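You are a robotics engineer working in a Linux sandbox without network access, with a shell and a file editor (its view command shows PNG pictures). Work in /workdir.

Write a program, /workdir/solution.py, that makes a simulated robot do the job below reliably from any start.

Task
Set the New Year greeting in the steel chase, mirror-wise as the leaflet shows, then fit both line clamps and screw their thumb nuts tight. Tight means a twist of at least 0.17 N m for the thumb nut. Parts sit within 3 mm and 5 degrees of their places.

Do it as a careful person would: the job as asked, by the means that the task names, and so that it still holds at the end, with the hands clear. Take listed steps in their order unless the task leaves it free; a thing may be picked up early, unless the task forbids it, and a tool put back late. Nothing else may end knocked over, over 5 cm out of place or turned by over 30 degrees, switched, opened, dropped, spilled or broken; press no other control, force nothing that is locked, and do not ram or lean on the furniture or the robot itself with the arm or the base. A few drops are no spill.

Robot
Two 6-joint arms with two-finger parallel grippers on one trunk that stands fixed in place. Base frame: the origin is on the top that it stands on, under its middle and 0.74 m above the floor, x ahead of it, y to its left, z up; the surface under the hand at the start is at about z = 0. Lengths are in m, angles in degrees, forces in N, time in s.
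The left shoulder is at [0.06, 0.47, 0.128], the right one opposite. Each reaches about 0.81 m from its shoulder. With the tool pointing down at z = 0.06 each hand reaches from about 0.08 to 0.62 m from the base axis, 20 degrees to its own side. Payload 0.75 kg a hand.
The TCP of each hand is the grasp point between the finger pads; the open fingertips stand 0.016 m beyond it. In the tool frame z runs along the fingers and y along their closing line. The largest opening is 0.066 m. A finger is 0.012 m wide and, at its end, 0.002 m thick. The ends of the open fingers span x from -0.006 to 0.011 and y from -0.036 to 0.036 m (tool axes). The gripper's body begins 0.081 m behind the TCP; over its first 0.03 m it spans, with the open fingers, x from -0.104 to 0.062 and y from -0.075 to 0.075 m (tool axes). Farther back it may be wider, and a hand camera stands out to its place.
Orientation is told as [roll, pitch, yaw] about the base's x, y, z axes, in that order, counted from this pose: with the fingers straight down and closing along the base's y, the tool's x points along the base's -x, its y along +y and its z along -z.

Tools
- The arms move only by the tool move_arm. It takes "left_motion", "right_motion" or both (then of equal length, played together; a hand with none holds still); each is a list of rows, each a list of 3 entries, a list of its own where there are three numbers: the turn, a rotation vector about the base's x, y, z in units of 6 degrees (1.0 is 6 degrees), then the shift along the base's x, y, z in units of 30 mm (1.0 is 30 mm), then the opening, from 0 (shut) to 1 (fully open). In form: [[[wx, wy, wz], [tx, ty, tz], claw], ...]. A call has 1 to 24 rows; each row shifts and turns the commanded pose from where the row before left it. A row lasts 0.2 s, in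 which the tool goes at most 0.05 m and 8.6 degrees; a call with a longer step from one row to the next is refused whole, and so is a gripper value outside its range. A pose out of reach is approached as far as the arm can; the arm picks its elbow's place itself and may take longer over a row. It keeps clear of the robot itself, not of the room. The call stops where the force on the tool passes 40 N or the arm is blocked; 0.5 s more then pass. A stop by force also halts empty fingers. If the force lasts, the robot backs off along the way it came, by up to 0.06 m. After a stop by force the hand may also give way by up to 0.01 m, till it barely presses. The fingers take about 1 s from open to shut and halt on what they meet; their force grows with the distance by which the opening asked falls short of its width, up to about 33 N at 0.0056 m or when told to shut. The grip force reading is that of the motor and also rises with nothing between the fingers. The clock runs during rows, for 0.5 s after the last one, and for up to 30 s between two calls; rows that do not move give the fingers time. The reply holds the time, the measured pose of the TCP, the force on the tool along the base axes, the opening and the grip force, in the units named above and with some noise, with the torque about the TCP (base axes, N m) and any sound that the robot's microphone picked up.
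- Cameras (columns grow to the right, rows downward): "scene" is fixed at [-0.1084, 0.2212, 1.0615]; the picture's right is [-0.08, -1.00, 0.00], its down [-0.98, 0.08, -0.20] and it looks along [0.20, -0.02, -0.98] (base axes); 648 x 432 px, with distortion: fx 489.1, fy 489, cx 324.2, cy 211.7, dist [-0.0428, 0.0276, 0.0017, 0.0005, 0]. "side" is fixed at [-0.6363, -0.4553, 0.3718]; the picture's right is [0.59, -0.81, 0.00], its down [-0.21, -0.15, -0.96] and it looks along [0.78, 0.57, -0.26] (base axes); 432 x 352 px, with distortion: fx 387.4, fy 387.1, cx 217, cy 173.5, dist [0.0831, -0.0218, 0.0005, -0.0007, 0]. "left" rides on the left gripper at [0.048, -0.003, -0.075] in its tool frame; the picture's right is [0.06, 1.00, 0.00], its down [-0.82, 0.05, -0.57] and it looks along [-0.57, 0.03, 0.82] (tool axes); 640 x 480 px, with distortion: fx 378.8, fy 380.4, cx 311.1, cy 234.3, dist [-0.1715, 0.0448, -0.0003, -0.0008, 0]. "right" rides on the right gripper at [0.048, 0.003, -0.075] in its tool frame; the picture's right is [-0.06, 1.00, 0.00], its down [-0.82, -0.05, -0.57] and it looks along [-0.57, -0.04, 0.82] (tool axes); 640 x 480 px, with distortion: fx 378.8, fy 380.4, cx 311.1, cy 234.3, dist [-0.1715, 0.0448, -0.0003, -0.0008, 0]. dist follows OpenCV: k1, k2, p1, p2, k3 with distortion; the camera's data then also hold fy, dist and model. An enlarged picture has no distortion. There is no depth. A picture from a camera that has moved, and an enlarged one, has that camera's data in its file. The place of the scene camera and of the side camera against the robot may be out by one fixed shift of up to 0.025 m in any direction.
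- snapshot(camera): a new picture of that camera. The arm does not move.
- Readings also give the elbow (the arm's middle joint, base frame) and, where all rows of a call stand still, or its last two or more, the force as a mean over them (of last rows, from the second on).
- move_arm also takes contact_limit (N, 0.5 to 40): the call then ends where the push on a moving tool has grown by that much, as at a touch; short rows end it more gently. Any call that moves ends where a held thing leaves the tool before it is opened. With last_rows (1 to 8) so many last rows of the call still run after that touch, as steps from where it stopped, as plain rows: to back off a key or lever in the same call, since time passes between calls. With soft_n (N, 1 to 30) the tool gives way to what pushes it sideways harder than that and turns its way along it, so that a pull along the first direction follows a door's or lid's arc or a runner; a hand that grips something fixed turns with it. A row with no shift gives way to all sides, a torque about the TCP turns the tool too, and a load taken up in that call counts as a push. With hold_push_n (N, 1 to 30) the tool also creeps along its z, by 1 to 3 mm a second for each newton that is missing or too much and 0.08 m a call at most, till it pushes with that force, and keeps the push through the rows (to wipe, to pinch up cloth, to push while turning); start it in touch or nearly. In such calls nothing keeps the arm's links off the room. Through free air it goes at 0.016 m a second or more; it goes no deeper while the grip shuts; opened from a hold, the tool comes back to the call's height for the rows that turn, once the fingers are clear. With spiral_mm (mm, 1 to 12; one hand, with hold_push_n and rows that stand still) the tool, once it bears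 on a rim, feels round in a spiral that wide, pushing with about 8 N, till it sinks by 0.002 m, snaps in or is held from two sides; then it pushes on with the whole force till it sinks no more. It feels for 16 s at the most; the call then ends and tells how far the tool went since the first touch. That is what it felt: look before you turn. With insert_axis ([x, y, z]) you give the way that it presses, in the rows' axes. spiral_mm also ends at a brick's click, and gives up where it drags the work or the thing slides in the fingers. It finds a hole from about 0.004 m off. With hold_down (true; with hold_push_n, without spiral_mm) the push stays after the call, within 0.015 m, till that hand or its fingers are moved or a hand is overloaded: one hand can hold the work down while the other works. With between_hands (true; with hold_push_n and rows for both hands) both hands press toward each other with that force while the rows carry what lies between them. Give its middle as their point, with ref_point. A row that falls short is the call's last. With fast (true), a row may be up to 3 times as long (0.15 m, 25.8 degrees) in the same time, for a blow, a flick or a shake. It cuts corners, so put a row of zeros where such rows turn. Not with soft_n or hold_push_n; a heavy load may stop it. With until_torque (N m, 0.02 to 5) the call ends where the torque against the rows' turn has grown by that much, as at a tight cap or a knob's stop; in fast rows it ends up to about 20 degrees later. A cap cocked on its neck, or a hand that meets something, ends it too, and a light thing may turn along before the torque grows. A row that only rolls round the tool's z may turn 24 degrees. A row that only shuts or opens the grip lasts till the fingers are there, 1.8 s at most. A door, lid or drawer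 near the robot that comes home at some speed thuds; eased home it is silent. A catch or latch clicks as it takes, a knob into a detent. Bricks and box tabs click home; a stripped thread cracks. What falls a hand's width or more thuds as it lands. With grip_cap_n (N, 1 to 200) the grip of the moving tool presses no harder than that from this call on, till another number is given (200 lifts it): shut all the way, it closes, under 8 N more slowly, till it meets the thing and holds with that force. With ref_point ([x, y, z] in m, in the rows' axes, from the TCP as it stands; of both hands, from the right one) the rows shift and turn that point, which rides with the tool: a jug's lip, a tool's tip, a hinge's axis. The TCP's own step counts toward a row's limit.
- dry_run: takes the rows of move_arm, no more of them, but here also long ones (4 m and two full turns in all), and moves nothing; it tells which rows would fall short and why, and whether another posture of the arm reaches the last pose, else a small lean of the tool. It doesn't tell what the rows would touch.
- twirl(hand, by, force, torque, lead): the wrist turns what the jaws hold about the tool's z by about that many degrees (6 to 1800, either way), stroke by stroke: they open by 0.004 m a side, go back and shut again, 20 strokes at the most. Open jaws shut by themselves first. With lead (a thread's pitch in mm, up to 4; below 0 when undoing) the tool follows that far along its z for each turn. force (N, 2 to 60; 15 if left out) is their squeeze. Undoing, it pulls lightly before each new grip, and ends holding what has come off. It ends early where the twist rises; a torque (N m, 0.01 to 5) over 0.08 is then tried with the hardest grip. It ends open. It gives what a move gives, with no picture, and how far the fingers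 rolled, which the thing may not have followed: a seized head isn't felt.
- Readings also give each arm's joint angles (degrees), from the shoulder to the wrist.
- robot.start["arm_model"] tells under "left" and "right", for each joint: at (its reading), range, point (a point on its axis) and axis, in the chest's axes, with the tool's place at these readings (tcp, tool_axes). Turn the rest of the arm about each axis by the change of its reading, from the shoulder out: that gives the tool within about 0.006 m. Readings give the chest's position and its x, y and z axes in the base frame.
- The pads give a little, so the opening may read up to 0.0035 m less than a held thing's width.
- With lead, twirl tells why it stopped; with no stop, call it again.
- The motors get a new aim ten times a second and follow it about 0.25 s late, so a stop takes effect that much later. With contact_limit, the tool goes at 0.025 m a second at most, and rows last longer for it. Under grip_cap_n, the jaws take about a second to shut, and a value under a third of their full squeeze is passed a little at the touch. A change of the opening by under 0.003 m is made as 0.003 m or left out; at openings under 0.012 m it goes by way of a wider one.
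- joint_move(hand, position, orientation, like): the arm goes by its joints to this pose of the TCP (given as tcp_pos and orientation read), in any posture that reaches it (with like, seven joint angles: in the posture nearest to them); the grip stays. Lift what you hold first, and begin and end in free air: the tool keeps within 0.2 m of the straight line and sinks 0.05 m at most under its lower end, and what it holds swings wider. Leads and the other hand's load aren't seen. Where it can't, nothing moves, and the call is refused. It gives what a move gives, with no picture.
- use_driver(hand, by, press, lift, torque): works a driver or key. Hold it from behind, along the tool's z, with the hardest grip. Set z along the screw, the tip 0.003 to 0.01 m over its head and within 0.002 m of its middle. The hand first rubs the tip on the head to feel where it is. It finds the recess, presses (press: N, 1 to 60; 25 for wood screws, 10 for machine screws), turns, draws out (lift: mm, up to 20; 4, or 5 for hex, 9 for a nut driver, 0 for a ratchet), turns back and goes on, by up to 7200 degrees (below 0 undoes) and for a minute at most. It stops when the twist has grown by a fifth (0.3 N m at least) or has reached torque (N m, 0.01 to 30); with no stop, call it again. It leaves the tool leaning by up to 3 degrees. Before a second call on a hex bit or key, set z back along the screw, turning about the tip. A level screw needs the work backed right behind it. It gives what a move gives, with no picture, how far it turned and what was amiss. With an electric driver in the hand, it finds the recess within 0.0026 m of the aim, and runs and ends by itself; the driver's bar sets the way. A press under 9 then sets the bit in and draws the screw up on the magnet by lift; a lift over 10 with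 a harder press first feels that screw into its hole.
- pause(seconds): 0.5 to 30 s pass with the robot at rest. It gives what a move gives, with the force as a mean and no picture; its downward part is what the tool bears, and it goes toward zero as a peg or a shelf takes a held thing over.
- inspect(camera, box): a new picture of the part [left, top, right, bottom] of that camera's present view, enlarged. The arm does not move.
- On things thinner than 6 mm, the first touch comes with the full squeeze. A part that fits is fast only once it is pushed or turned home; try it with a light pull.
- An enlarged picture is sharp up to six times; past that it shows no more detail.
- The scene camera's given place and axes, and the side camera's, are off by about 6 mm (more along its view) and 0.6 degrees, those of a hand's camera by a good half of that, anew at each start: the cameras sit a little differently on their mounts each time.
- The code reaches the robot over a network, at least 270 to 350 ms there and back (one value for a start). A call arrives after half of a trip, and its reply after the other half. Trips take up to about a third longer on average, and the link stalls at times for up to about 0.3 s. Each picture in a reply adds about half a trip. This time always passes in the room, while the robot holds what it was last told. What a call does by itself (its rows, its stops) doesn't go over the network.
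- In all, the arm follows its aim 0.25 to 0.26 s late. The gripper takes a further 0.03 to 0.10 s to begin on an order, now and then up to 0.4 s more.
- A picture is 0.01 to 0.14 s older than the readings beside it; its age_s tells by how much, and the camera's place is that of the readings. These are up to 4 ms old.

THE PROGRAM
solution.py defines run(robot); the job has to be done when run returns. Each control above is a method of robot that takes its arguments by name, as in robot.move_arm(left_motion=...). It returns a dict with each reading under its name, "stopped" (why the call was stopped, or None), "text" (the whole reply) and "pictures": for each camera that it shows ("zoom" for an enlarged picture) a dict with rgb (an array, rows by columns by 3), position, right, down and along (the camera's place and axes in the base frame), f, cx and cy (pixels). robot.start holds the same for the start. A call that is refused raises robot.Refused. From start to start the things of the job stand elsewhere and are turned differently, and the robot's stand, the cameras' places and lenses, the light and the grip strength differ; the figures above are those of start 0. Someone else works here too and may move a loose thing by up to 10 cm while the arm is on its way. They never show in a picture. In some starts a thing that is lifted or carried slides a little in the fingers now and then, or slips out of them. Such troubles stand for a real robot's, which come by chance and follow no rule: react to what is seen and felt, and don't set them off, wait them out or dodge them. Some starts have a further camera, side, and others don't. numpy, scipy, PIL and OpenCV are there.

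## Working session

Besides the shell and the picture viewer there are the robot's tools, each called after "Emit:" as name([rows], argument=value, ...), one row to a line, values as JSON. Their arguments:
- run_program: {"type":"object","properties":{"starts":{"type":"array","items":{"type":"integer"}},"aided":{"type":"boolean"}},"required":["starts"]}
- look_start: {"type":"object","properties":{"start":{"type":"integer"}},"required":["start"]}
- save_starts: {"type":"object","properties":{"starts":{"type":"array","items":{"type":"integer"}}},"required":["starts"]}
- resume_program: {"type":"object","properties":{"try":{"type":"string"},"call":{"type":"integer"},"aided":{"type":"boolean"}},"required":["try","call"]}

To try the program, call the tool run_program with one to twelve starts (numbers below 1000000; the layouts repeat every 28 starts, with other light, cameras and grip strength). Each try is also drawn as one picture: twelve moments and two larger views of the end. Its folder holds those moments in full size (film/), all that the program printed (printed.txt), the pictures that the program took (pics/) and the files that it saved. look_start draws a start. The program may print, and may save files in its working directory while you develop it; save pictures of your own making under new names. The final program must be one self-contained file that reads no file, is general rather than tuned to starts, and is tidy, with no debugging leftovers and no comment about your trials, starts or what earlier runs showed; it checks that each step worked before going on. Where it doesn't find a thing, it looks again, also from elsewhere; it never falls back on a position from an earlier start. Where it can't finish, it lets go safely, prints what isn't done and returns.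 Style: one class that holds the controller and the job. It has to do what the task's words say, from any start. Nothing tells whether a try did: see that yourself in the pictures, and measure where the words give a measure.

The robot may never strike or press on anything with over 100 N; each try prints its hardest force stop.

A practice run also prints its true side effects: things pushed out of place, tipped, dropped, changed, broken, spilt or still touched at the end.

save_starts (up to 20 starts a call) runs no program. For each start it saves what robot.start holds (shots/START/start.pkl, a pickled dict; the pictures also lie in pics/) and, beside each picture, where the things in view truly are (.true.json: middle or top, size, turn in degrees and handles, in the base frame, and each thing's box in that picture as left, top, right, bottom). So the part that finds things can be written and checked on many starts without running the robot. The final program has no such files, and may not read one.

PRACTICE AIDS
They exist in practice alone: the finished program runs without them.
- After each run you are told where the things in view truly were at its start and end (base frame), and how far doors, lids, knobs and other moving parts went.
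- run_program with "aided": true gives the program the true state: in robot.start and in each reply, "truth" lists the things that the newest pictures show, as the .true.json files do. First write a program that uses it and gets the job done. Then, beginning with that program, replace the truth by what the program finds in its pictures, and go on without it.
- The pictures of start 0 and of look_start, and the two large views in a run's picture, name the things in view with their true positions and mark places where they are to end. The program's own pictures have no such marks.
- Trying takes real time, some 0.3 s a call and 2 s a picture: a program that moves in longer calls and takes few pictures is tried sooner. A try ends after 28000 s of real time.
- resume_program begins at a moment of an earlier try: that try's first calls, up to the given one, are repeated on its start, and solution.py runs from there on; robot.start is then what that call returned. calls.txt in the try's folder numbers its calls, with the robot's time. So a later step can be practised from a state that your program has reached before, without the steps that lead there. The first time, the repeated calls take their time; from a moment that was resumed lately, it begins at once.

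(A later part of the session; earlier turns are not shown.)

```bash
cd /workdir && cat dev/exp1.py; echo ------; cat dev/exp2.py; echo ------; cat dev/exp3.py; echo -----; cat dev/exp4.py; echo ----; cat dev/exp5.py; cat dev/notes.sh; cat dev/reach.py
```

```text
def hand(spot, flip, tilt=0):
    return spot @ turn('z', flip) @ turn('y', -tilt) @ DOWN @ shift(*-TIP)
def natural(arm, spot):
    return 0 if spot[:2,0] @ (spot[:2,3]-arm.shoulder[:2]) > 0 else 180
def body(job):
    T=SPY.start['truth']
    P=lambda t,z: shift(t['centre'][0]*1e3,t['centre'][1]*1e3,z)@turn('z',t['yaw'])
    job.chase=job.new_thing('chase',P(T[0],0),spread((5,5,.2),(.05,.05,2)))
    names={'blank':'space','h':'H','a':'A','p':'P','y':'Y','star':'star','two':'2','nought':'0','seven':'7','line':'clamp'}
    for t in T[1:]:
        w=t['name'].split();job.new_thing(names.get(w[0]) or names[w[1]],P(t,FELT),spread((4,4,.2),(.1,.1,3)))
    park=lambda a: shift(330,440*a.side,160)@DOWN
    for a in job.arms[::-1]: job.jump(a,park(a))
    C=lambda:job.chase.pose.value
    a=job.arms[0]
    fl=natural(a,C())
    for k,(x,z,yaw) in enumerate(((-30,110,0),(-20,60,35),(0,50,-30))):
        g=hand(C()@turn('z',fl)@shift(x,0,z),yaw)
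        (job.jump if k==0 else job.move)(a,shift(z=15)@g); job.descend(a,g,[0])
        p=job.look(a)
        if k==0: note('fingers',job.track_fingers(p),a.seat.value[:3,3])
        job.track(p,job.chase,25 if k==0 else 0,range(-8,9,2))
    note('chase',six(C()))
    def state(tag,th):
        r=SPY.last
        note(tag,'pose',six(job.in_chase(th)),'err',six(invert(C())@job.tool(a)@invert(a.goal)@C())[3:],(invert(C())[:3,:3]@(job.tool(a)-a.goal)[:3,3]),'F',invert(C())[:3,:3]@r[a.name+'_ft_force'],'op',a.opening,r[a.name+'_grip_force'])
    line=LINES[0];edge=SLOT_END
    for n,kind in enumerate(('space','H','A','P','Y')):
        th=[t for t in job.things if t.kind==kind and not t.placed and job.where(t)[1,3]>50][0]
        depth=9 if kind=='space' else 11
        gp=lambda:hand(job.where(th)@shift(z=th.size[2]-depth),fl)
        a.claw=36
        job.move(a,shift(z=65)@a.goal if n==0 else a.goal,shift(z=60)@gp());job.descend(a,gp(),[35])
        job.track(job.look(a),th,12,range(-12,13,4))
        job.descend(a,gp(),[14,0]);note('at grip',six(invert(job.tool(a))@job.where(th)@DOWN))
        job.track(job.look(a),th)
        job.grip(a,0);note('gripped',a.opening,SPY.last[a.name+'_grip_force'])
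        off=invert(job.tool(a))@job.where(th);note('offset',six(off@DOWN))
        off=invert(hand(shift(z=0),fl))@shift(); off[:3,3]=(invert(job.tool(a))@job.where(th))[:3,3]*(1,0,1)
        job.restart(th,off,spread((1.5,.3,1.2),(.8,2,.5)),a)
        x=edge-th.size[0]/2-5
        put=lambda dx=0,dy=0,z=SLOT_FLOOR,roll=0:C()@shift(x+dx,line.y+dy,z)@turn('x',roll)@invert(th.pose.value)
        job.move(a,shift(z=65)@a.goal,put(z=65));job.descend(a,put(),[30])
        p=job.look(a);job.track(p,th,4,range(-4,5,2));job.track(p,job.chase);note('offset',six(th.pose.value@DOWN))
        job.descend(a,put(),[20,11]);state('above',th)
        p=job.look(a);job.track(p,job.chase);state('above seen',th)
        if n%2==0:
            job.move(a,put(z=SLOT_FLOOR-1),pace=3);state('straight',th)
        else:
            job.move(a,put(dy=-2,z=17,roll=-3),put(dy=-2,z=11,roll=-3),pace=3);state('rim',th)
            job.move(a,put(dy=1.5,z=10,roll=-3),pace=1);state('drag',th)
            job.move(a,put(dy=.5,z=SLOT_FLOOR-1),pace=2);state('down',th)
        p=job.look(a);job.track(p,th);job.track(p,job.chase);state('seen',th)
        if job.in_chase(th)[2,3]>11:
            r=job.play_rows(a,[[[0,0,0],[0,0,0],0]]*3,hold_push_n=8,spiral_mm=3);note(r['text']);state('spiral',th)
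            p=job.look(a);job.track(p,th);job.track(p,job.chase);state('seen',th)
            g=job.tool(a);a.aim=a.reading;a.goal=g
            job.play_rows(a,[[[0,0,0],[*(C()[:3,0]*2/30)],0]]*3)
        else:
            job.move(a,put(dx=6,z=SLOT_FLOOR-.5),pace=2)
        state('slid',th)
        p=job.look(a);job.track(p,th);job.track(p,job.chase);state('seen',th)
        w=job.where(th);job.grip(a,28);job.restart(th,w,spread((1.5,.7,1.5),(1,1,1)));th.placed=True
        job.move(a,shift(z=55)@a.goal);job.jump(a,a.goal);job.descend(a,a.goal,[-15])
        p=job.look(a);job.track(p,job.chase);job.track(p,th,4,range(-4,5,2));note('PLACED',kind,six(job.in_chase(th)),'chase',six(C()))
        edge=job.in_chase(th)[0,3]-th.size[0]/2
        a.goal=shift(z=25)@a.goal
    job.move(a,shift(z=60)@a.goal)
def run(robot): dev_run(robot,body)
------
def hand(spot, flip, tilt=0):
    return spot @ turn('z', flip) @ turn('y', -tilt) @ DOWN @ shift(*-TIP)
def natural(arm, spot):
    return 0 if spot[:2,0] @ (spot[:2,3]-arm.shoulder[:2]) > 0 else 180
VIEWS=[]
def body(job):
    T=SPY.start['truth']
    P=lambda t,z: shift(t['centre'][0]*1e3,t['centre'][1]*1e3,z)@turn('z',t['yaw'])
    job.chase=job.new_thing('chase',P(T[0],0),spread((5,5,.2),(.05,.05,2)))
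    park=lambda a: shift(330,440*a.side,160)@DOWN
    for a in job.arms[::-1]: job.jump(a,park(a))
    C=lambda:job.chase.pose.value
    for a,line in zip(job.arms,LINES):
        mine=[t for t in T[1:] if (t['centre'][1]>T[0]['centre'][1])==(a.side>0)]
        fl=natural(a,C())
        for k,(x,z,yaw) in enumerate(((-30,110,0),(-20,60,35),(0,50,-30))):
            g=hand(C()@turn('z',fl)@shift(x,0,z),yaw)
            (job.jump if k==0 else job.move)(a,shift(z=15)@g); job.descend(a,g,[0])
            p=job.look(a)
            if k==0: note('fingers',job.track_fingers(p),a.seat.value[:3,3])
            job.track(p,job.chase,25 if k==0 else 0,range(-8,9,2))
        note('chase',six(C()))
        cl=[t for t in mine if 'clamp' in t['name']][0]
        tray=P(cl,0)@shift(-25*a.side,-75)
        job.move(a,shift(z=60)@a.goal)
        for x,y in ((-40,-50),(40,-50),(40,50),(-40,50)):
            pt=apply(tray,(x,y,100))
            job.move(a,shift(*pt)@turn('z',bearing(pt-a.shoulder))@DOWN)
            p=job.look(a);VIEWS.append(dict(call=p.call,arm=a.name,tool=job.tool(a),seat=a.seat.value,opening=a.opening,pt=pt,tray=tray))
        pickle.dump(VIEWS,open('views.pkl','wb'))
        def state(tag,th):
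            r=SPY.last
            note(tag,'pose',six(job.in_chase(th)),'err',six(invert(C())@job.tool(a)@invert(a.goal)@C())[3:],(invert(C())[:3,:3]@(job.tool(a)-a.goal)[:3,3]),'F',invert(C())[:3,:3]@r[a.name+'_ft_force'],'op',a.opening,r[a.name+'_grip_force'])
        def pick(th,grasp,width):
            gp=lambda:job.where(th)@grasp
            a.claw=width+14
            job.move(a,shift(z=60)@gp());job.descend(a,gp(),[35])
            job.track(job.look(a),th,12,range(-12,13,4) if th.kind!='nut' else [0])
            job.descend(a,gp(),[14,0,0]);note('at grip',six(invert(grasp)),six(invert(job.tool(a))@job.where(th)))
            job.track(job.look(a),th)
            job.grip(a,0);note('gripped',a.opening,SPY.last[a.name+'_grip_force'])
            off=invert(job.tool(a))@job.where(th);off[1,3]=0
            job.restart(th,off,spread((1.5,.3,1.2),(.8,2,.5)),a)
        # clamp
        th=job.new_thing('clamp',P(cl,FELT),spread((4,4,.2),(.1,.1,3)))
        tgt=shift(-line.way*STUD_X,line.y,SLOT_FLOOR)@turn('z',180 if line.way>0 else 0)@shift(-CLAMP_HOLE)
        rolls={f:[abs(np.degrees(job.joints_for(a,hand(s,f))[5])) for s in (job.where(th),C()@tgt)] for f in (0,180)};note(rolls)
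        f=min(rolls,key=lambda f:max(rolls[f]))
        pick(th,hand(shift(6,0,5),f),DEPTH)
        put=lambda z:C()@shift(z=z)@tgt@invert(th.pose.value)
        job.move(a,shift(z=65)@a.goal,put(60));job.descend(a,put(0),[38])
        p=job.look(a);job.track(p,th,4,range(-4,5,2));job.track(p,job.chase);note('offset',six(th.pose.value))
        job.descend(a,put(0),[30,24]);state('above',th)
        p=job.look(a);job.track(p,th);job.track(p,job.chase);state('above seen',th)
        job.descend(a,put(0),[23.5]);state('above',th)
        job.move(a,put(14),pace=3);state('on stud',th)
        p=job.look(a);job.track(p,th);job.track(p,job.chase);state('seen',th)
        if job.in_chase(th)[2,3]>26:
            r=job.play_rows(a,[[[0,0,0],[0,0,0],0]]*3,hold_push_n=8,spiral_mm=3);note(r['text']);state('spiral',th)
        job.move(a,put(2.5),pace=3);state('down',th)
        p=job.look(a);job.track(p,th);job.track(p,job.chase);state('seen',th)
        w=job.where(th);job.grip(a,28);job.restart(th,C()@tgt,spread((1.5,.7,2.5),(1,1,1)))
        job.move(a,shift(z=55)@a.goal);job.jump(a,a.goal);job.descend(a,a.goal,[-15])
        p=job.look(a);job.track(p,job.chase);job.track(p,th,4,range(-4,5,2));note('PLACED clamp',six(job.in_chase(th)),'chase',six(C()))
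        job.move(a,shift(z=40)@a.goal)
        # nut
        pt=apply(tray,(-52,25,FELT) if a.side>0 else (52,75,FELT))
        th=job.new_thing('nut',shift(*pt)@turn('z',bearing(pt-a.shoulder)),spread((4,4,.2),(.1,.1,.1)))
        pick(th,shift(z=1.5)@DOWN@shift(z=-TIP[2]),25)
        stud=apply(C(),(-line.way*STUD_X,line.y,0))
        tgt=shift(-line.way*STUD_X,line.y,STUD_TOP)@turn('z',natural(a,C()))
        job.move(a,shift(z=65)@a.goal,put(40));job.descend(a,put(0),[18])
        p=job.look(a);job.track(p,th,4,[0]);job.track(p,job.chase);note('offset',six(th.pose.value))
        job.descend(a,put(0),[9,3]);state('above',th)
        p=job.look(a);job.track(p,th);job.track(p,job.chase);state('above seen',th)
        job.descend(a,put(0),[2.5]);state('above',th)
        job.move(a,put(-4),pace=2);state('on stud',th)
        p=job.look(a);job.track(p,th);job.track(p,job.chase);state('seen',th)
        for k in range(3):
            r=SPY.twirl(hand=a.name,by=1800,force=15,torque=.2,lead=1);job.take_readings(r);note(r['text']);state('twirl',th)
            p=job.look(a)
            if r['stopped']: break
        a.aim=a.reading;a.claw=a.opening
        job.move(a,shift(z=40)@job.tool(a));job.look(a)
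        job.things.remove(th)
        job.move(a,shift(z=90)@a.goal);job.jump(a,park(a))
def run(robot): dev_run(robot,body)
------
def hand(spot, flip, tilt=0):
    return spot @ turn('z', flip) @ turn('y', -tilt) @ DOWN @ shift(*-TIP)
def natural(arm, spot):
    return 0 if spot[:2,0] @ (spot[:2,3]-arm.shoulder[:2]) > 0 else 180
VIEWS=[]
def body(job):
    T=SPY.start['truth']
    P=lambda t,z: shift(t['centre'][0]*1e3,t['centre'][1]*1e3,z)@turn('z',t['yaw'])
    job.chase=job.new_thing('chase',P(T[0],0),spread((5,5,.2),(.05,.05,2)))
    park=lambda a: shift(330,440*a.side,160)@DOWN
    for a in job.arms[::-1]: job.jump(a,park(a))
    C=lambda:job.chase.pose.value
    for a,line in zip(job.arms,LINES):
        mine=[t for t in T[1:] if (t['centre'][1]>T[0]['centre'][1])==(a.side>0)]
        fl=natural(a,C())
        for k,(x,z,yaw) in enumerate(((-30,110,0),(-20,60,35),(0,50,-30))):
            g=hand(C()@turn('z',fl)@shift(x,0,z),yaw)
            (job.jump if k==0 else job.move)(a,shift(z=15)@g); job.descend(a,g,[0])
            p=job.look(a)
            if k==0: note('fingers',job.track_fingers(p),a.seat.value[:3,3])
            job.track(p,job.chase,25 if k==0 else 0,range(-8,9,2))
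        note('chase',six(C()))
        cl=[t for t in mine if 'clamp' in t['name']][0]
        tray=P(cl,0)@shift(-25*a.side,-75)
        job.move(a,shift(z=60)@a.goal)
        for x,y in ((-40,-50),(40,-50),(40,50),(-40,50)):
            pt=apply(tray,(x,y,100))
            job.move(a,shift(*pt)@turn('z',bearing(pt-a.shoulder))@DOWN)
            p=job.look(a);VIEWS.append(dict(call=p.call,arm=a.name,tool=job.tool(a),seat=a.seat.value,opening=a.opening,pt=pt,tray=tray))
        pickle.dump(VIEWS,open('views.pkl','wb'))
        def state(tag,th):
            r=SPY.last
            note(tag,'pose',six(job.in_chase(th)),'err',six(invert(C())@job.tool(a)@invert(a.goal)@C())[3:],(invert(C())[:3,:3]@(job.tool(a)-a.goal)[:3,3]),'F',invert(C())[:3,:3]@r[a.name+'_ft_force'],'op',a.opening,r[a.name+'_grip_force'])
        def pick(th,grasp,width):
            gp=lambda:job.where(th)@grasp
            a.claw=width+14
            job.move(a,shift(z=60)@gp());job.descend(a,gp(),[35])
            job.track(job.look(a),th,12,range(-12,13,4) if th.kind!='nut' else [0])
            job.descend(a,gp(),[14,0,0]);note('at grip',six(invert(grasp)),six(invert(job.tool(a))@job.where(th)))
            job.track(job.look(a),th)
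            job.grip(a,0);note('gripped',a.opening,SPY.last[a.name+'_grip_force'])
            off=invert(job.tool(a))@job.where(th);off[1,3]=0
            job.restart(th,off,spread((1.5,.3,1.2),(.8,2,.5)),a)
        # clamp
        th=job.new_thing('clamp',P(cl,FELT),spread((4,4,.2),(.1,.1,3)))
        tgt=shift(-line.way*STUD_X,line.y,SLOT_FLOOR)@turn('z',180 if line.way>0 else 0)@shift(-CLAMP_HOLE)
        rolls={f:[abs(np.degrees(job.joints_for(a,hand(s,f))[5])) for s in (job.where(th),C()@tgt)] for f in (0,180)};note(rolls)
        f=min(rolls,key=lambda f:max(rolls[f]))
        pick(th,hand(shift(6,0,5),f),DEPTH)
        put=lambda z:C()@shift(z=z)@tgt@invert(th.pose.value)
        job.move(a,shift(z=65)@a.goal,put(60));job.descend(a,put(0),[38])
        p=job.look(a);job.track(p,th,4,range(-4,5,2));job.track(p,job.chase);note('offset',six(th.pose.value))
        job.descend(a,put(0),[30,24]);state('above',th)
        p=job.look(a);job.track(p,th);job.track(p,job.chase);state('above seen',th)
        job.descend(a,put(0),[23.5]);state('above',th)
        job.move(a,put(14),pace=3);state('on stud',th)
        p=job.look(a);job.track(p,th);job.track(p,job.chase);state('seen',th)
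        if job.in_chase(th)[2,3]>26:
            r=job.play_rows(a,[[[0,0,0],[0,0,0],0]]*3,hold_push_n=8,spiral_mm=3);note(r['text']);state('spiral',th)
        job.move(a,put(2.5),pace=3);state('down',th)
        p=job.look(a);job.track(p,th);job.track(p,job.chase);state('seen',th)
        w=job.where(th);job.grip(a,28);job.restart(th,C()@tgt,spread((1.5,.7,2.5),(1,1,1)))
        job.move(a,shift(z=55)@a.goal);job.jump(a,a.goal);job.descend(a,a.goal,[-15])
        p=job.look(a);job.track(p,job.chase);job.track(p,th,4,range(-4,5,2));note('PLACED clamp',six(job.in_chase(th)),'chase',six(C()))
        job.move(a,shift(z=40)@a.goal)
        # nut
        pt=apply(tray,(-52,25,FELT) if a.side>0 else (52,75,FELT))
        th=job.new_thing('nut',shift(*pt)@turn('z',bearing(pt-a.shoulder)),spread((4,4,.2),(.1,.1,.1)))
        pick(th,shift(z=1.5)@DOWN@shift(z=-TIP[2]),25)
        stud=apply(C(),(-line.way*STUD_X,line.y,0))
        tgt=shift(-line.way*STUD_X,line.y,STUD_TOP)@turn('z',natural(a,C()))
        job.move(a,shift(z=65)@a.goal,put(40));job.descend(a,put(0),[18])
        p=job.look(a);job.track(p,th,4,[0]);job.track(p,job.chase);note('offset',six(th.pose.value))
        job.descend(a,put(0),[9,3]);state('above',th)
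        p=job.look(a);job.track(p,th);job.track(p,job.chase);state('above seen',th)
        job.descend(a,put(0),[2.5]);state('above',th)
        job.move(a,put(-4),pace=2);state('on stud',th)
        p=job.look(a);job.track(p,th);job.track(p,job.chase);state('seen',th)
        if a.side<0:
            strokes(job,a,th,C,state);return
        for k in range(3):
            r=SPY.twirl(hand=a.name,by=1800,force=15,torque=.2,lead=1);job.take_readings(r);note(r['text']);state('twirl',th)
            p=job.look(a)
            if r['stopped']: break
        a.aim=a.reading;a.claw=a.opening
        job.move(a,shift(z=40)@job.tool(a));job.look(a)
        job.things.remove(th)
        job.move(a,shift(z=90)@a.goal);job.jump(a,park(a))
REPLAY=('010_start20',133)
def strokes(job,a,th,C,state):
    def roll(deg,per,down=0,**o):
        n=int(np.ceil(abs(deg)/per));ax=a.aim[:3,2]
        rows=[[(ax*deg/n/6).tolist(),(ax*down/n/30).tolist(),a.claw/66]]*n
        a.aim=a.aim@turn('z',deg)@shift(z=down)
        r=job.play_rows(a,rows,**o)
        note('roll',deg,'j',np.degrees(a.joints[5]).round(1),'tool',six(invert(C())@job.tool(a))[:3],'T',r[a.name+'_ft_torque'],'F',r[a.name+'_ft_force'],'op',a.opening)
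        return r
    r=roll(180,23,0,until_torque=.15)
    for k in range(9):
        w=job.where(th) if th.arm else None
        job.grip(a,33)
        if th.arm: job.restart(th,C()@shift(86,-21,26.5),spread((.3,.3,3),(1,1,.1)))
        else: job.fade(th.pose,0,spread((.3,.3,3),(1,1,.1)))
        roll(-160,23);p=job.look(a);job.track(p,job.chase,6,range(-4,5,2));job.track(p,th,3);note('NUT',six(job.in_chase(th)),'chase',six(C()))
        j=np.degrees(a.joints[5]);roll(-160-j,23)
        dz=job.tool(a)[2,3]-16.8-job.where(th)[2,3];note('dz',dz)
        job.play_rows(a,[[[0,0,0],[0,0,-np.clip(dz,-1,2)/30],a.claw/66]]);a.aim=shift(z=-np.clip(dz,-1,2))@a.aim
        job.grip(a,0)
        r=roll(320,23,.9,until_torque=.15)
        if r['stopped']: break
    r=SPY.pause(seconds=1);note(r[a.name+'_ft_torque'])
    job.grip(a,33);job.move(a,shift(z=30)@job.tool(a));p=job.look(a);job.track(p,job.chase,6,range(-4,5,2));job.track(p,th,3);note('NUT',six(job.in_chase(th)),'chase',six(C()))
def run(robot): dev_run(robot,body)
-----
def body(job):
    park=lambda a: shift(330,440*a.side,160)@DOWN
    for a in job.arms[::-1]: job.jump(a,park(a))
    a=job.arms[1]
    def show(tag):
        r=SPY.last
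        note(tag,a.reading[:3,3],'z',a.reading[:2,2]/DEGREE,'j',np.degrees(a.joints),'F',r[a.name+'_ft_force'],'T',r[a.name+'_ft_torque'])
    def roll(deg,ax,per=23,**o):
        n=int(np.ceil(abs(deg)/per))
        job.play_rows(a,[[(ax*deg/n/6).tolist(),[0,0,0],a.claw/66]]*n,**o);show(f'roll {deg}')
    P=lambda h:shift(250,-30,100)@turn('z',h)@DOWN
    job.jump(a,P(67));show('jump')
    job.grip(a,66);show('still');job.grip(a,60);show('still')
    for d in (80,80,-80,-80,-80,-80,80,80): roll(d,a.aim[:3,2])
    job.jump(a,P(67));show('jump')
    ax=a.reading[:3,2].copy()
    for d in (80,80,-80,-80,-80,-80,80,80): roll(d,ax)
    for h in (67,-13,-93,-13,67,147,227,147,67): job.jump(a,P(h));show(f'jump {h}')
    r=SPY.dry_run(right_motion=[[[0,0,0],[0,0,1],1]]);note(r['text'],{k:v for k,v in r.items() if k!='text'})
    r=SPY.dry_run(right_motion=[[[0,0,0],[-8,1,0],1],[[0,0,0],[25,1,0],1]]);note(r['text'],{k:v for k,v in r.items() if k!='text'})
    # stepwise staircase to see the dead band
    for d in [(0,0,-1)]*6+[(0,0,1)]*12+[(1,0,0)]*6+[(-1,0,0)]*12+[(0,1,0)]*6+[(0,-1,0)]*12:
        job.play_rows(a,[[[0,0,0],(np.array(d)/30).tolist(),a.claw/66]]);show(d)
def run(robot): dev_run(robot,body)
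----
def hand(spot, flip, tilt=0):
    return spot @ turn('z', flip) @ turn('y', -tilt) @ DOWN @ shift(*-TIP)
def natural(arm, spot):
    return 0 if spot[:2,0] @ (spot[:2,3]-arm.shoulder[:2]) > 0 else 180
VIEWS=[]
def body(job):
    T=SPY.start['truth']
    P=lambda t,z: shift(t['centre'][0]*1e3,t['centre'][1]*1e3,z)@turn('z',t['yaw'])
    job.chase=job.new_thing('chase',P(T[0],0),spread((5,5,.2),(.05,.05,2)))
    park=lambda a: shift(330,440*a.side,160)@DOWN
    for a in job.arms[::-1]: job.jump(a,park(a))
    C=lambda:job.chase.pose.value
    for a,line in zip(job.arms,LINES):
        mine=[t for t in T[1:] if (t['centre'][1]>T[0]['centre'][1])==(a.side>0)]
        fl=natural(a,C())
        for k,(x,z,yaw) in enumerate(((-30,110,0),(-20,60,35),(0,50,-30))):
            g=hand(C()@turn('z',fl)@shift(x,0,z),yaw)
            (job.jump if k==0 else job.move)(a,shift(z=15)@g); job.descend(a,g,[0])
            p=job.look(a)
            if k==0: note('fingers',job.track_fingers(p),a.seat.value[:3,3])
            job.track(p,job.chase,25 if k==0 else 0,range(-8,9,2))
        note('chase',six(C()))
        cl=[t for t in mine if 'clamp' in t['name']][0]
        tray=P(cl,0)@shift(-25*a.side,-75)
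        job.move(a,shift(z=60)@a.goal)
        for x,y in ((-40,-50),(40,-50),(40,50),(-40,50)):
            pt=apply(tray,(x,y,100))
            job.move(a,shift(*pt)@turn('z',bearing(pt-a.shoulder))@DOWN)
            p=job.look(a);VIEWS.append(dict(call=p.call,arm=a.name,tool=job.tool(a),seat=a.seat.value,opening=a.opening,pt=pt,tray=tray))
        pickle.dump(VIEWS,open('views.pkl','wb'))
        def state(tag,th):
            r=SPY.last
            note(tag,'pose',six(job.in_chase(th)),'err',six(invert(C())@job.tool(a)@invert(a.goal)@C())[3:],(invert(C())[:3,:3]@(job.tool(a)-a.goal)[:3,3]),'F',invert(C())[:3,:3]@r[a.name+'_ft_force'],'op',a.opening,r[a.name+'_grip_force'])
        def pick(th,grasp,width):
            gp=lambda:job.where(th)@grasp
            a.claw=width+14
            job.move(a,shift(z=60)@gp());job.descend(a,gp(),[35])
            job.track(job.look(a),th,12,range(-12,13,4) if th.kind!='nut' else [0])
            job.descend(a,gp(),[14,0,0]);note('at grip',six(invert(grasp)),six(invert(job.tool(a))@job.where(th)))
            job.track(job.look(a),th)
            job.grip(a,0);note('gripped',a.opening,SPY.last[a.name+'_grip_force'])
            off=invert(job.tool(a))@job.where(th);off[1,3]=0
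            job.restart(th,off,spread((1.5,.3,1.2),(.8,2,.5)),a)
        # clamp
        th=job.new_thing('clamp',P(cl,FELT),spread((4,4,.2),(.1,.1,3)))
        tgt=shift(-line.way*STUD_X,line.y,SLOT_FLOOR)@turn('z',180 if line.way>0 else 0)@shift(-CLAMP_HOLE)
        rolls={f:[abs(np.degrees(job.joints_for(a,hand(s,f))[5])) for s in (job.where(th),C()@tgt)] for f in (0,180)};note(rolls)
        f=min(rolls,key=lambda f:max(rolls[f]))
        pick(th,hand(shift(6,0,5),f),DEPTH)
        for rep,(pace,off,dep) in enumerate(((8,6,5),(40,6,5),(40,0,5),(40,6,3),(40,6,5),(40,6,5))):
            if rep: pick(th,hand(shift(off,0,dep),f),DEPTH)
            w=job.where(th);g=a.goal
            r=job.move(a,shift(z=65)@g,shift(20,0,65)@g,shift(z=65)@g,pace=pace)
            p=job.look(a);job.track(p,th,4,range(-4,5,2));note('REP',rep,pace,off,dep,r['stopped'],a.opening,six(th.pose.value))
            if a.opening>10:
                job.descend(a,w@invert(th.pose.value),[15,0]);job.grip(a,32);job.move(a,shift(z=40)@a.goal)
            job.restart(th,w,spread((5,5,.2),(.1,.1,6)))
        return
        job.move(a,shift(z=65)@a.goal,put(60));job.descend(a,put(0),[38])
        p=job.look(a);job.track(p,th,4,range(-4,5,2));job.track(p,job.chase);note('offset',six(th.pose.value))
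        job.descend(a,put(0),[30,24]);state('above',th)
        p=job.look(a);job.track(p,th);job.track(p,job.chase);state('above seen',th)
        job.descend(a,put(0),[23.5]);state('above',th)
        job.move(a,put(14),pace=3);state('on stud',th)
        p=job.look(a);job.track(p,th);job.track(p,job.chase);state('seen',th)
        if job.in_chase(th)[2,3]>26:
            r=job.play_rows(a,[[[0,0,0],[0,0,0],0]]*3,hold_push_n=8,spiral_mm=3);note(r['text']);state('spiral',th)
        job.move(a,put(2.5),pace=3);state('down',th)
        p=job.look(a);job.track(p,th);job.track(p,job.chase);state('seen',th)
        w=job.where(th);job.grip(a,28);job.restart(th,C()@tgt,spread((1.5,.7,2.5),(1,1,1)))
        job.move(a,shift(z=55)@a.goal);job.jump(a,a.goal);job.descend(a,a.goal,[-15])
        p=job.look(a);job.track(p,job.chase);job.track(p,th,4,range(-4,5,2));note('PLACED clamp',six(job.in_chase(th)),'chase',six(C()))
        job.move(a,shift(z=40)@a.goal)
        # nut
        pt=apply(tray,(-52,25,FELT) if a.side>0 else (52,75,FELT))
        th=job.new_thing('nut',shift(*pt)@turn('z',bearing(pt-a.shoulder)),spread((4,4,.2),(.1,.1,.1)))
        pick(th,shift(z=1.5)@DOWN@shift(z=-TIP[2]),25)
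        stud=apply(C(),(-line.way*STUD_X,line.y,0))
        tgt=shift(-line.way*STUD_X,line.y,STUD_TOP)@turn('z',natural(a,C()))
        job.move(a,shift(z=65)@a.goal,put(40));job.descend(a,put(0),[18])
        p=job.look(a);job.track(p,th,4,[0]);job.track(p,job.chase);note('offset',six(th.pose.value))
        job.descend(a,put(0),[9,3]);state('above',th)
        p=job.look(a);job.track(p,th);job.track(p,job.chase);state('above seen',th)
        job.descend(a,put(0),[2.5]);state('above',th)
        job.move(a,put(-4),pace=2);state('on stud',th)
        p=job.look(a);job.track(p,th);job.track(p,job.chase);state('seen',th)
        for k in range(3):
            r=SPY.twirl(hand=a.name,by=1800,force=15,torque=.2,lead=1);job.take_readings(r);note(r['text']);state('twirl',th)
            p=job.look(a)
            if r['stopped']: break
        a.aim=a.reading;a.claw=a.opening
        job.move(a,shift(z=40)@job.tool(a));job.look(a)
        job.things.remove(th)
        job.move(a,shift(z=90)@a.goal);job.jump(a,park(a))
REPLAY=('010_start0',28)
def run(robot): dev_run(robot,body)
#!/bin/bash
# notes without the long reply texts
grep -v -E '^(left|right)_|^chest|joints allow' runs/$1/notes.txt | cut -c1-${2:-210}
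import sys,pickle,json,numpy as np
exec(open('src/a_head.py').read()+open('src/b_core.py').read())
np.set_printoptions(precision=0,suppress=True,linewidth=220)
names={'blank':'space','h':'H','a':'A','p':'P','y':'Y','star':'star','two':'2','nought':'0','seven':'7','line':'clamp'}
hand=lambda spot,flip,tilt=0: spot @ turn('z', flip) @ turn('y', -tilt) @ DOWN @ shift(*-TIP)
for n in range(28):
    st=pickle.load(open(f'shots/{n}/start.pkl','rb'));T=json.load(open(f'shots/{n}/pics/000_scene.true.json'))['things']
    job=Typesetter(Record(start=st))
    P=lambda t,z: shift(t['centre'][0]*1e3,t['centre'][1]*1e3,z)@turn('z',t['yaw'])
    if 'chase' not in T[0]['name']: print(n,'no chase',T[0]['name']);continue
    C=P(T[0],0)
    def info(a,g):
        j=np.degrees(job.joints_for(a,g));return np.linalg.norm(apply(g,(0,0,-200))-a.shoulder),j
    out=f"{n} chase {C[:2,3]} {T[0]['yaw']:.0f} "
    for a in job.arms:
        r=[info(a,hand(C@shift(x,y,z),0))[0] for x,y,z in ((-86,21,22),(86,-21,22),(-46,21,20),(46,21,20),(-40,-21,20),(40,-21,20))]
        out+=f"\n    {a.name} reach {np.array(r)} roll0 {info(a,hand(C,0))[1][5]:.0f}"
        ths=[t for t in T[1:] if (t['centre'][1]>C[1,3]/1e3)==(a.side>0)]
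        if ths:
            js=np.array([np.r_[info(a,hand(P(t,19),0))] for t in ths])
            out+=f" tray reach {js[:,0].min():.0f}-{js[:,0].max():.0f} roll {js[:,6].min():.0f}..{js[:,6].max():.0f} elbow {js[:,3].max():.0f} sh {js[:,2].min():.0f}..{js[:,2].max():.0f} wr {js[:,5].min():.0f} w {js[:,1].max():.0f} minr {min(np.hypot(*t['centre'][:2]) for t in ths)*1e3:.0f}"
    print(out)
```

View /workdir/start0/pics/000_scene.png

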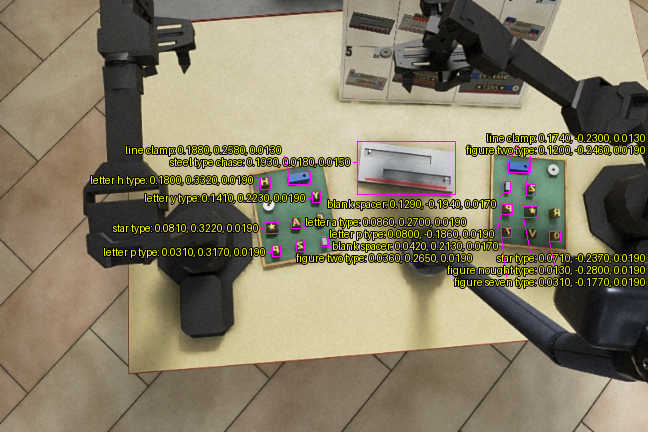

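```bash
cd /workdir && ls runs/010_start20 runs/013_start0 runs/012_start20; cat runs/013_start0/notes.txt | tail -70
```

```text
runs/010_start20:
calls.txt
film
film.png
log.pkl
notes.txt
pics
printed.txt
solution.py
views.pkl

runs/012_start20:
calls.txt
film
film.png
log.pkl
notes.txt
pics
printed.txt
solution.py

runs/013_start0:
calls.txt
film
film.png
log.pkl
notes.txt
pics
printed.txt
solution.py
views.pkl
[5 8s] fingers True [ 53.14  -2.24 -77.14]
[5 8s]   track chase  OK share 0.90 shown 0.81 surp 1.4 [-1.61 -4.75  1.64 -1.7  -0.66 -1.43]
[8 12s]   track chase  OK share 0.89 shown 0.53 surp 0.7 [ 0.32  0.16 -0.1   0.07 -0.03  0.01]
[11 16s]   track chase  OK share 0.92 shown 0.66 surp 1.1 [-0.21  0.32  0.43 -0.05  0.03 -0.08]
[11 16s] chase [ 195.28   19.96   -0.     -0.     -0.   -102.52]
[20 26s] {0: [np.float64(24.782333494187057), np.float64(142.94787855514326)], 180: [np.float64(154.45473672709943), np.float64(36.42128727755219)]}
[23 30s]   track clamp  OK share 0.98 shown 0.85 surp 2.1 [-2.57  1.83  1.54  0.01  0.05 -0.98]
[26 34s] at grip [  9.5   0.   20.3   0.  180.    0. ] [  8.69  -0.89  19.27  -0.27 179.83  -0.05]
[27 34s]   track clamp  OK share 0.95 shown 0.84 surp 1.7 [ 0.14 -0.34 -0.61  0.09  0.03 -0.04]
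[28 36s] gripped 17.3 32.7
[29 39s] STOP move_arm stopped in row 8 (left hand): the held thing left the tool; the commanded pose is now the measured one
[30 39s]   track clamp held FAIL share 0.01 shown 0.24 surp 0.1 [ 0.18 -0.02  0.01  0.03  0.08  0.01]
[30 39s] REP 0 8 6 5 stopped in row 8 (left hand): the held thing left the tool; the commanded pose is now the measured one 0.0 [  8.43   0.    19.8   -0.34 179.77  -0.18]
[33 42s]   track clamp  OK share 0.98 shown 0.85 surp 1.7 [-1.88 -6.19  0.54 -0.02  0.04  3.7 ]
[36 46s] at grip [  9.5   0.   20.3   0.  180.    0. ] [  8.09   0.88  18.4   -0.33 179.8   -0.25]
[37 46s]   track clamp  OK share 0.96 shown 0.85 surp 2.3 [-0.46 -0.07 -0.7   0.01  0.04 -0.01]
[38 48s] gripped 17.3 32.7
[40 50s]   track clamp held OK share 0.79 shown 0.49 surp 1.3 [ 0.91  0.11 -1.27  0.07 -0.31 -0.04]
[40 50s] REP 1 40 6 5 None 17.3 [  8.07   0.12  20.32   0.2  179.61  -0.68]
[47 59s]   track clamp  OK share 0.97 shown 0.85 surp 1.6 [-0.6   0.73  1.    0.01  0.03 -0.17]
[50 63s] at grip [  3.5   0.   20.3   0.  180.    0. ] [  3.85  -0.08  19.75  -0.18 179.91  -0.39]
[51 63s]   track clamp  OK share 0.96 shown 0.84 surp 1.7 [ 0.18 -0.34 -0.54  0.06  0.04  0.05]
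[52 65s] gripped 17.0 32.7
[54 67s]   track clamp held OK share 0.95 shown 0.48 surp 1.8 [ 0.92  0.07 -1.89  0.07  0.57  0.31]
[54 67s] REP 2 40 0 5 None 17.0 [   2.46    0.08   21.88   -0.52 -179.58    0.55]
[61 75s]   track clamp  OK share 0.98 shown 0.85 surp 1.3 [ 0.4   0.49  0.78 -0.    0.04 -0.53]
[64 79s] at grip [  9.5   0.   18.3   0.  180.    0. ] [   9.5     1.09   15.73   -0.65 -179.92   -0.19]
[65 79s]   track clamp  OK share 0.94 shown 0.85 surp 2.8 [-0.21  0.03 -1.07 -0.02  0.01  0.  ]
[66 81s] gripped 17.3 33.4
[68 83s]   track clamp held OK share 0.78 shown 0.47 surp 1.8 [ 0.7   0.12 -1.66  0.02 -0.7  -0.48]
[68 83s] REP 3 40 6 3 None 17.3 [  8.91   0.11  18.34  -0.06 179.39   0.17]
[75 92s]   track clamp  OK share 0.96 shown 0.85 surp 1.3 [-0.31 -0.19  0.78  0.    0.03 -0.08]
[78 96s] at grip [  9.5   0.   20.3   0.  180.    0. ] [  8.64   1.22  18.94   0.02 179.99  -0.22]
[79 96s]   track clamp  OK share 0.94 shown 0.84 surp 2.9 [-0.43 -0.3  -0.88  0.04  0.03  0.13]
[80 98s] gripped 17.3 32.7
[82 100s]   track clamp held OK share 0.81 shown 0.50 surp 1.1 [ 0.27  0.07 -1.15  0.02 -0.28 -0.19]
[82 100s] REP 4 40 6 5 None 17.3 [  8.54   0.07  20.52  -0.07 179.56   0.01]
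[89 109s]   track clamp  OK share 0.97 shown 0.85 surp 1.1 [-0.47 -0.45  0.65  0.01  0.03 -0.03]
[92 113s] at grip [  9.5   0.   20.3   0.  180.    0. ] [   9.36   -0.23   18.77    0.02 -179.85    0.09]
[93 113s]   track clamp  OK share 0.96 shown 0.84 surp 2.3 [-0.34 -0.13 -0.7   0.03  0.05  0.  ]
[94 114s] gripped 17.3 33.6
[96 116s]   track clamp held OK share 0.82 shown 0.49 surp 1.7 [ 0.95  0.06 -1.65  0.04 -0.74  0.3 ]
[96 116s] REP 5 40 6 5 None 17.3 [  8.65   0.07  21.1    0.42 179.46  -0.16]
[100 123s] left offsets [ 0.38 -0.34  0.8  -1.64 -0.88  1.84] seat [ 53.03  -2.21 -77.27]
[100 123s] right offsets [0. 0. 0. 0. 0. 0.] seat [ 48.    2.4 -75. ]
```

```bash
cd /workdir && bash dev/notes.sh 012_start20 | tail -75
```

```text
[17 26s] roll -80 [249.6 -31.3  91.8] z [ 0.06 -1.87] j [66.9 27.9 76.4 -0.8 77.4 80.6] F [2.7, 5.8, 2.8] T [-0.25, 0.06, 0.01]
[18 28s] roll -80 [249.  -31.5  88.8] z [-0.41 -1.46] j [66.8 27.9 76.9 -0.2 76.8  0.2] F [2.6, 6.7, 2.0] T [-0.26, 0.0, 0.0]
[19 29s] roll -80 [247.6 -32.5  89.1] z [-1.32 -1.65] j [ 66.6  27.9  76.9   0.5  77.2 -80.3] F [-2.2, -5.6, -1.5] T [0.27, -0.19, 0.04]
[20 31s] roll -80 [249.5 -32.6  93.4] z [-0.88 -1.93] j [  66.6   27.9   76.     0.    78.1 -159.7] F [-4.7, -9.3, -1.0] T [0.11, -0.07, -0.02]
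[21 33s] roll 80 [248.8 -31.2  92.1] z [-1.13 -1.42] j [ 66.5  27.9  76.3   0.5  77.6 -81.4] F [0.0, 0.5, 0.7] T [-0.05, -0.06, 0.02]
[22 34s] roll 80 [250.6 -31.6  89. ] z [-0.58 -1.38] j [66.5 28.  76.8  0.  76.8 -0.9] F [1.7, 4.8, 0.9] T [0.02, 0.05, -0.03]
[23 35s] jump 67 [250.6 -31.6  89. ] z [-0.59 -1.38] j [66.5 28.  76.8  0.  76.8 -0.5] F [2.4, 2.6, 0.4] T [0.03, 0.02, 0.01]
[24 37s] jump -13 [249.2 -31.3  87.9] z [-0.72 -1.38] j [66.6 28.  77.1  0.2 76.5 78.9] F [2.1, 5.0, 0.1] T [-0.05, -0.02, 0.06]
[25 39s] jump -93 [249.1 -31.   87.8] z [-0.66 -1.27] j [ 66.6  28.   77.1   0.1  76.4 159.2] F [3.1, 6.2, 1.2] T [-0.21, 0.01, 0.04]
[26 41s] jump -13 [249.6 -31.6  87.1] z [-0.63 -1.39] j [66.6 28.  77.2  0.  76.3 79.7] F [1.1, 1.3, -1.5] T [0.03, -0.1, 0.0]
[27 43s] jump 67 [249.4 -31.5  87.1] z [-0.64 -1.25] j [66.6 28.  77.2  0.1 76.3 -0.3] F [0.6, 1.9, -0.5] T [0.08, -0.07, 0.01]
[28 46s] jump 147 [249.6 -32.5  87. ] z [-0.54 -1.56] j [ 66.6  28.   77.2  -0.1  76.5 -80.1] F [-1.9, -2.9, -2.8] T [0.22, -0.15, -0.04]
[29 48s] jump 227 [249.7 -32.1  87. ] z [-0.59 -1.5 ] j [  66.6   28.    77.2   -0.1   76.4 -160. ] F [1.2, 2.2, -0.7] T [-0.01, -0.04, -0.03]
[30 50s] jump 147 [249.4 -32.3  87. ] z [-0.62 -1.51] j [ 66.6  28.   77.2  -0.1  76.5 -80.4] F [0.2, 1.9, -0.8] T [-0.1, 0.12, 0.01]
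[31 52s] jump 67 [249.6 -32.3  87. ] z [-0.53 -1.51] j [66.6 28.  77.2 -0.1 76.5 -0.4] F [0.2, 1.1, -0.9] T [-0.1, 0.1, 0.01]
[32 52s] TEXT ['every row is in reach']
[32 52s] every row is in reach {'stopped': None, 'every row is in reach': '', 'truth': [{'name': 'steel type chase', 'centre': [0.27, 0.054, 0.015], 'size': [0.21, 0.092, 0.029], 'yaw': -88.0, 'tilt': 0, 'foot_
[33 52s] TEXT ["right hand would fall short: row 1, 2 (row 1: the arm would meet the robot's body; short by 0.06 m and 0.0 degrees; no clear posture reaches the last pose from here)"]
[33 52s] right hand would fall short: row 1, 2 (row 1: the arm would meet the robot's body; short by 0.06 m and 0.0 degrees; no clear posture reaches the last pose from here) {'stopped': None, 'right hand would
[34 53s] (0, 0, -1) [249.6 -32.3  87. ] z [-0.53 -1.51] j [66.6 28.  77.2 -0.1 76.5 -0.4] F [1.2, 2.7, 1.5] T [-0.27, 0.17, 0.0]
[35 54s] (0, 0, -1) [249.5 -31.3  87.2] z [-0.46 -1.33] j [66.7 28.  77.2 -0.1 76.3 -0.3] F [3.5, 6.8, 0.9] T [-0.3, 0.21, 0.03]
[36 55s] (0, 0, -1) [249.5 -31.2  86.7] z [-0.42 -1.23] j [66.7 28.  77.3 -0.1 76.1 -0.3] F [3.3, 7.6, 2.9] T [-0.28, 0.2, 0.02]
[37 56s] (0, 0, -1) [249.6 -31.1  86.1] z [-0.42 -1.23] j [66.7 28.  77.3 -0.1 76.  -0.3] F [3.0, 7.9, 2.2] T [-0.23, 0.17, 0.02]
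[38 57s] (0, 0, -1) [249.5 -31.3  85.4] z [-0.42 -1.23] j [66.7 28.  77.6 -0.1 75.8 -0.3] F [2.4, 6.3, 2.3] T [-0.27, 0.2, -0.02]
[39 58s] (0, 0, -1) [249.6 -31.1  85.4] z [-0.38 -1.14] j [66.7 28.  77.6 -0.1 75.7 -0.3] F [2.4, 5.1, 2.1] T [-0.29, 0.19, 0.01]
[40 59s] (0, 0, 1) [249.6 -31.   85.4] z [-0.38 -1.14] j [66.7 28.  77.6 -0.1 75.7 -0.3] F [2.9, 3.7, 0.4] T [0.14, -0.05, 0.02]
[41 60s] (0, 0, 1) [249.5 -31.3  85.4] z [-0.42 -1.23] j [66.7 28.  77.6 -0.1 75.8 -0.3] F [-1.9, -2.0, -0.6] T [0.28, -0.13, 0.04]
[42 61s] (0, 0, 1) [249.5 -31.3  85.4] z [-0.42 -1.23] j [66.7 28.  77.6 -0.1 75.8 -0.3] F [0.2, -2.7, -2.2] T [0.28, -0.12, 0.03]
[43 62s] (0, 0, 1) [249.4 -31.7  85.4] z [-0.46 -1.33] j [66.7 28.  77.6 -0.1 75.9 -0.3] F [0.5, -2.1, -2.3] T [0.28, -0.11, 0.04]
[44 63s] (0, 0, 1) [249.1 -32.5  85.1] z [-0.54 -1.51] j [66.7 28.  77.6 -0.1 76.2 -0.3] F [-2.5, -5.5, -2.8] T [0.27, -0.13, 0.0]
[45 64s] (0, 0, 1) [248.6 -33.   85.1] z [-0.61 -1.69] j [66.7 28.  77.6 -0.1 76.4 -0.3] F [-1.3, -4.7, -3.3] T [0.3, -0.13, -0.02]
[46 65s] (0, 0, 1) [248.6 -33.   85.9] z [-0.65 -1.79] j [66.7 28.  77.4 -0.1 76.6 -0.3] F [-2.7, -5.4, -4.2] T [0.29, -0.1, 0.02]
[47 66s] (0, 0, 1) [248.6 -33.1  86.4] z [-0.69 -1.88] j [66.7 28.  77.3 -0.1 76.8 -0.3] F [-2.1, -6.3, -4.0] T [0.31, -0.13, 0.0]
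[48 67s] (0, 0, 1) [248.7 -32.9  88. ] z [-0.69 -1.88] j [66.7 28.  77.  -0.1 77.1 -0.3] F [-2.7, -5.9, -3.8] T [0.27, -0.12, 0.02]
[49 68s] (0, 0, 1) [248.6 -33.1  88.1] z [-0.69 -1.88] j [66.7 28.  77.  -0.1 77.2 -0.3] F [-2.3, -4.7, -3.7] T [0.25, -0.1, 0.03]
[50 69s] (0, 0, 1) [248.7 -32.9  89.1] z [-0.73 -1.97] j [66.7 28.  76.8 -0.1 77.3 -0.3] F [-1.8, -1.5, -3.7] T [0.23, -0.08, -0.03]
[51 70s] (0, 0, 1) [248.6 -33.1  89.1] z [-0.73 -1.97] j [66.7 28.  76.8 -0.1 77.4 -0.3] F [-1.7, -4.5, -3.9] T [0.27, -0.12, 0.03]
[52 71s] (1, 0, 0) [248.6 -33.2  89.1] z [-0.73 -1.97] j [66.7 28.  76.8 -0.1 77.4 -0.3] F [-2.4, -3.8, -3.3] T [0.28, -0.07, -0.05]
[53 72s] (1, 0, 0) [248.6 -33.2  89.1] z [-0.77 -2.06] j [66.7 28.  76.8 -0.1 77.4 -0.3] F [-1.9, -4.9, -4.0] T [0.31, -0.09, -0.01]
[54 73s] (1, 0, 0) [249.5 -32.2  91. ] z [-0.65 -1.79] j [66.6 27.9 76.4 -0.1 77.6 -0.3] F [-2.8, -6.2, -4.1] T [0.27, -0.1, -0.02]
[55 74s] (1, 0, 0) [250.9 -32.5  91.5] z [-0.65 -1.79] j [66.5 27.9 76.3 -0.1 77.6 -0.5] F [-3.6, -6.5, -3.6] T [0.25, -0.12, -0.04]
[56 76s] (1, 0, 0) [252.3 -31.8  92.9] z [-0.54 -1.51] j [66.4 27.9 76.1 -0.1 77.7 -0.6] F [-3.6, -6.8, -3.3] T [0.29, -0.09, -0.04]
[57 76s] (1, 0, 0) [253.4 -32.3  93. ] z [-0.54 -1.51] j [66.2 27.9 76.1 -0.1 77.7 -0.7] F [-3.8, -8.2, -3.4] T [0.27, -0.13, 0.0]
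[58 78s] (-1, 0, 0) [253.4 -32.3  93.5] z [-0.57 -1.6 ] j [66.2 27.9 75.9 -0.1 77.8 -0.7] F [-3.7, -6.8, -3.1] T [0.28, -0.11, -0.01]
[59 79s] (-1, 0, 0) [253.4 -32.3  93.5] z [-0.57 -1.6 ] j [66.2 27.9 75.9 -0.1 77.9 -0.7] F [-0.4, -2.7, -2.3] T [0.16, -0.05, -0.02]
[60 80s] (-1, 0, 0) [253.2 -32.2  93.5] z [-0.57 -1.6 ] j [66.2 27.9 75.9 -0.1 77.9 -0.7] F [0.6, -0.9, -1.6] T [0.09, -0.03, 0.03]
[61 81s] (-1, 0, 0) [252.  -31.9  93.2] z [-0.57 -1.6 ] j [66.4 28.  75.9 -0.1 77.9 -0.7] F [1.0, 1.9, -0.2] T [0.03, 0.02, 0.02]
[62 82s] (-1, 0, 0) [251.3 -31.3  93.4] z [-0.57 -1.6 ] j [66.5 28.  75.9 -0.1 77.9 -0.5] F [1.2, 1.6, 0.2] T [0.02, 0.03, 0.02]
[63 83s] (-1, 0, 0) [250.5 -31.   93.6] z [-0.57 -1.6 ] j [66.6 28.  75.9 -0.1 77.9 -0.5] F [2.3, 7.5, 0.4] T [-0.08, 0.07, 0.03]
[64 84s] (-1, 0, 0) [249.  -31.1  93. ] z [-0.61 -1.7 ] j [66.7 28.  76.  -0.1 77.9 -0.3] F [4.1, 9.6, 1.0] T [-0.19, 0.12, 0.01]
[65 85s] (-1, 0, 0) [248.3 -31.2  92.4] z [-0.65 -1.79] j [66.8 28.  76.1 -0.1 77.9 -0.2] F [4.5, 9.1, 1.3] T [-0.27, 0.15, -0.02]
[66 86s] (-1, 0, 0) [247.7 -31.4  91.9] z [-0.69 -1.88] j [66.9 28.  76.2 -0.1 77.9 -0.1] F [4.8, 8.6, 1.5] T [-0.29, 0.17, 0.04]
[67 87s] (-1, 0, 0) [246.6 -32.   90.6] z [-0.73 -1.97] j [67.  28.  76.5 -0.1 77.7  0. ] F [4.9, 9.9, 1.3] T [-0.3, 0.17, 0.03]
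[68 88s] (-1, 0, 0) [245.9 -31.8  90.3] z [-0.73 -1.97] j [67.1 28.  76.5 -0.1 77.7  0.1] F [3.4, 8.5, 0.6] T [-0.11, 0.1, 0.02]
[69 89s] (-1, 0, 0) [244.7 -32.2  89.6] z [-0.81 -2.15] j [67.2 28.  76.7 -0.1 77.7  0.2] F [4.6, 9.9, 1.9] T [-0.24, 0.13, 0.04]
[70 90s] (0, 1, 0) [244.6 -32.1  89.6] z [-0.81 -2.15] j [67.2 28.  76.7 -0.1 77.6  0.2] F [3.9, 6.4, -1.0] T [-0.11, 0.08, 0.01]
[71 91s] (0, 1, 0) [244.3 -31.9  89.6] z [-0.81 -2.15] j [67.2 28.  76.7 -0.1 77.6  0.3] F [1.7, 1.4, -2.1] T [0.02, 0.02, 0.02]
[72 92s] (0, 1, 0) [243.6 -31.5  89.4] z [-0.81 -2.15] j [67.3 28.  76.7 -0.1 77.6  0.4] F [-1.5, -4.1, -2.9] T [0.11, -0.03, 0.01]
[73 93s] (0, 1, 0) [244.2 -29.8  91.4] z [-0.65 -1.79] j [67.3 28.  76.3 -0.1 77.7  0.4] F [-2.8, -6.2, -4.4] T [0.27, -0.08, 0.06]
[74 94s] (0, 1, 0) [244.6 -28.7  93.2] z [-0.57 -1.6 ] j [67.3 28.  76.  -0.1 77.8  0.4] F [-2.5, -7.4, -4.5] T [0.26, -0.09, 0.02]
[75 95s] (0, 1, 0) [243.8 -27.2  94.2] z [-0.5  -1.42] j [67.5 28.  75.7 -0.1 77.8  0.5] F [-3.0, -9.2, -3.2] T [0.31, -0.09, -0.01]
[76 96s] (0, -1, 0) [243.8 -27.2  94.2] z [-0.5  -1.42] j [67.5 28.  75.7 -0.1 77.8  0.5] F [-3.0, -6.9, -3.2] T [0.31, -0.11, 0.01]
[77 97s] (0, -1, 0) [243.8 -27.2  94.2] z [-0.5  -1.42] j [67.5 28.  75.7 -0.1 77.8  0.5] F [-0.7, -1.6, -0.4] T [0.14, -0.06, 0.0]
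[78 98s] (0, -1, 0) [243.8 -27.2  94.2] z [-0.5  -1.42] j [67.5 28.  75.7 -0.1 77.8  0.5] F [3.1, 8.3, 0.7] T [0.0, 0.02, 0.01]
[79 99s] (0, -1, 0) [243.6 -28.1  93.3] z [-0.57 -1.6 ] j [67.5 28.  76.  -0.1 77.8  0.5] F [2.7, 8.2, 2.3] T [-0.17, 0.05, 0.0]
[80 100s] (0, -1, 0) [243.  -30.1  91.2] z [-0.73 -1.97] j [67.4 28.  76.4 -0.1 77.8  0.5] F [3.8, 9.5, 1.2] T [-0.28, 0.13, -0.03]
[81 101s] (0, -1, 0) [243.  -31.1  89.5] z [-0.81 -2.15] j [67.4 28.  76.7 -0.1 77.7  0.5] F [4.3, 10.0, 1.0] T [-0.3, 0.15, 0.0]
[82 102s] (0, -1, 0) [242.8 -32.   88.5] z [-0.85 -2.24] j [67.4 28.  76.9 -0.1 77.6  0.5] F [3.7, 11.7, 1.0] T [-0.32, 0.16, -0.04]
[83 103s] (0, -1, 0) [242.7 -32.9  87.2] z [-0.93 -2.43] j [67.4 28.  77.2 -0.1 77.5  0.5] F [4.9, 11.8, 0.7] T [-0.28, 0.14, -0.03]
[84 104s] (0, -1, 0) [242.5 -33.8  86. ] z [-1.01 -2.61] j [67.3 28.  77.4 -0.1 77.4  0.5] F [4.8, 14.4, -0.6] T [-0.29, 0.12, -0.04]
[85 105s] (0, -1, 0) [243.2 -34.9  86.1] z [-0.97 -2.52] j [67.2 27.8 77.7 -0.1 77.3  0.3] F [4.0, 12.7, -0.8] T [-0.19, 0.12, -0.08]
[86 106s] (0, -1, 0) [243.1 -36.1  85.9] z [-1.01 -2.61] j [67.2 27.6 78.  -0.1 77.2  0.3] F [4.9, 13.8, 0.1] T [-0.23, 0.14, -0.03]
[87 107s] (0, -1, 0) [242.7 -37.   85.4] z [-1.01 -2.61] j [67.1 27.4 78.4 -0.1 77.   0.3] F [4.7, 13.2, -0.6] T [-0.3, 0.14, -0.04]
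[87 107s] left offsets [0. 0. 0. 0. 0. 0.] seat [ 48.   -2.4 -75. ]
[87 107s] right offsets [0. 0. 0. 0. 0. 0.] seat [ 48.    2.4 -75. ]
```

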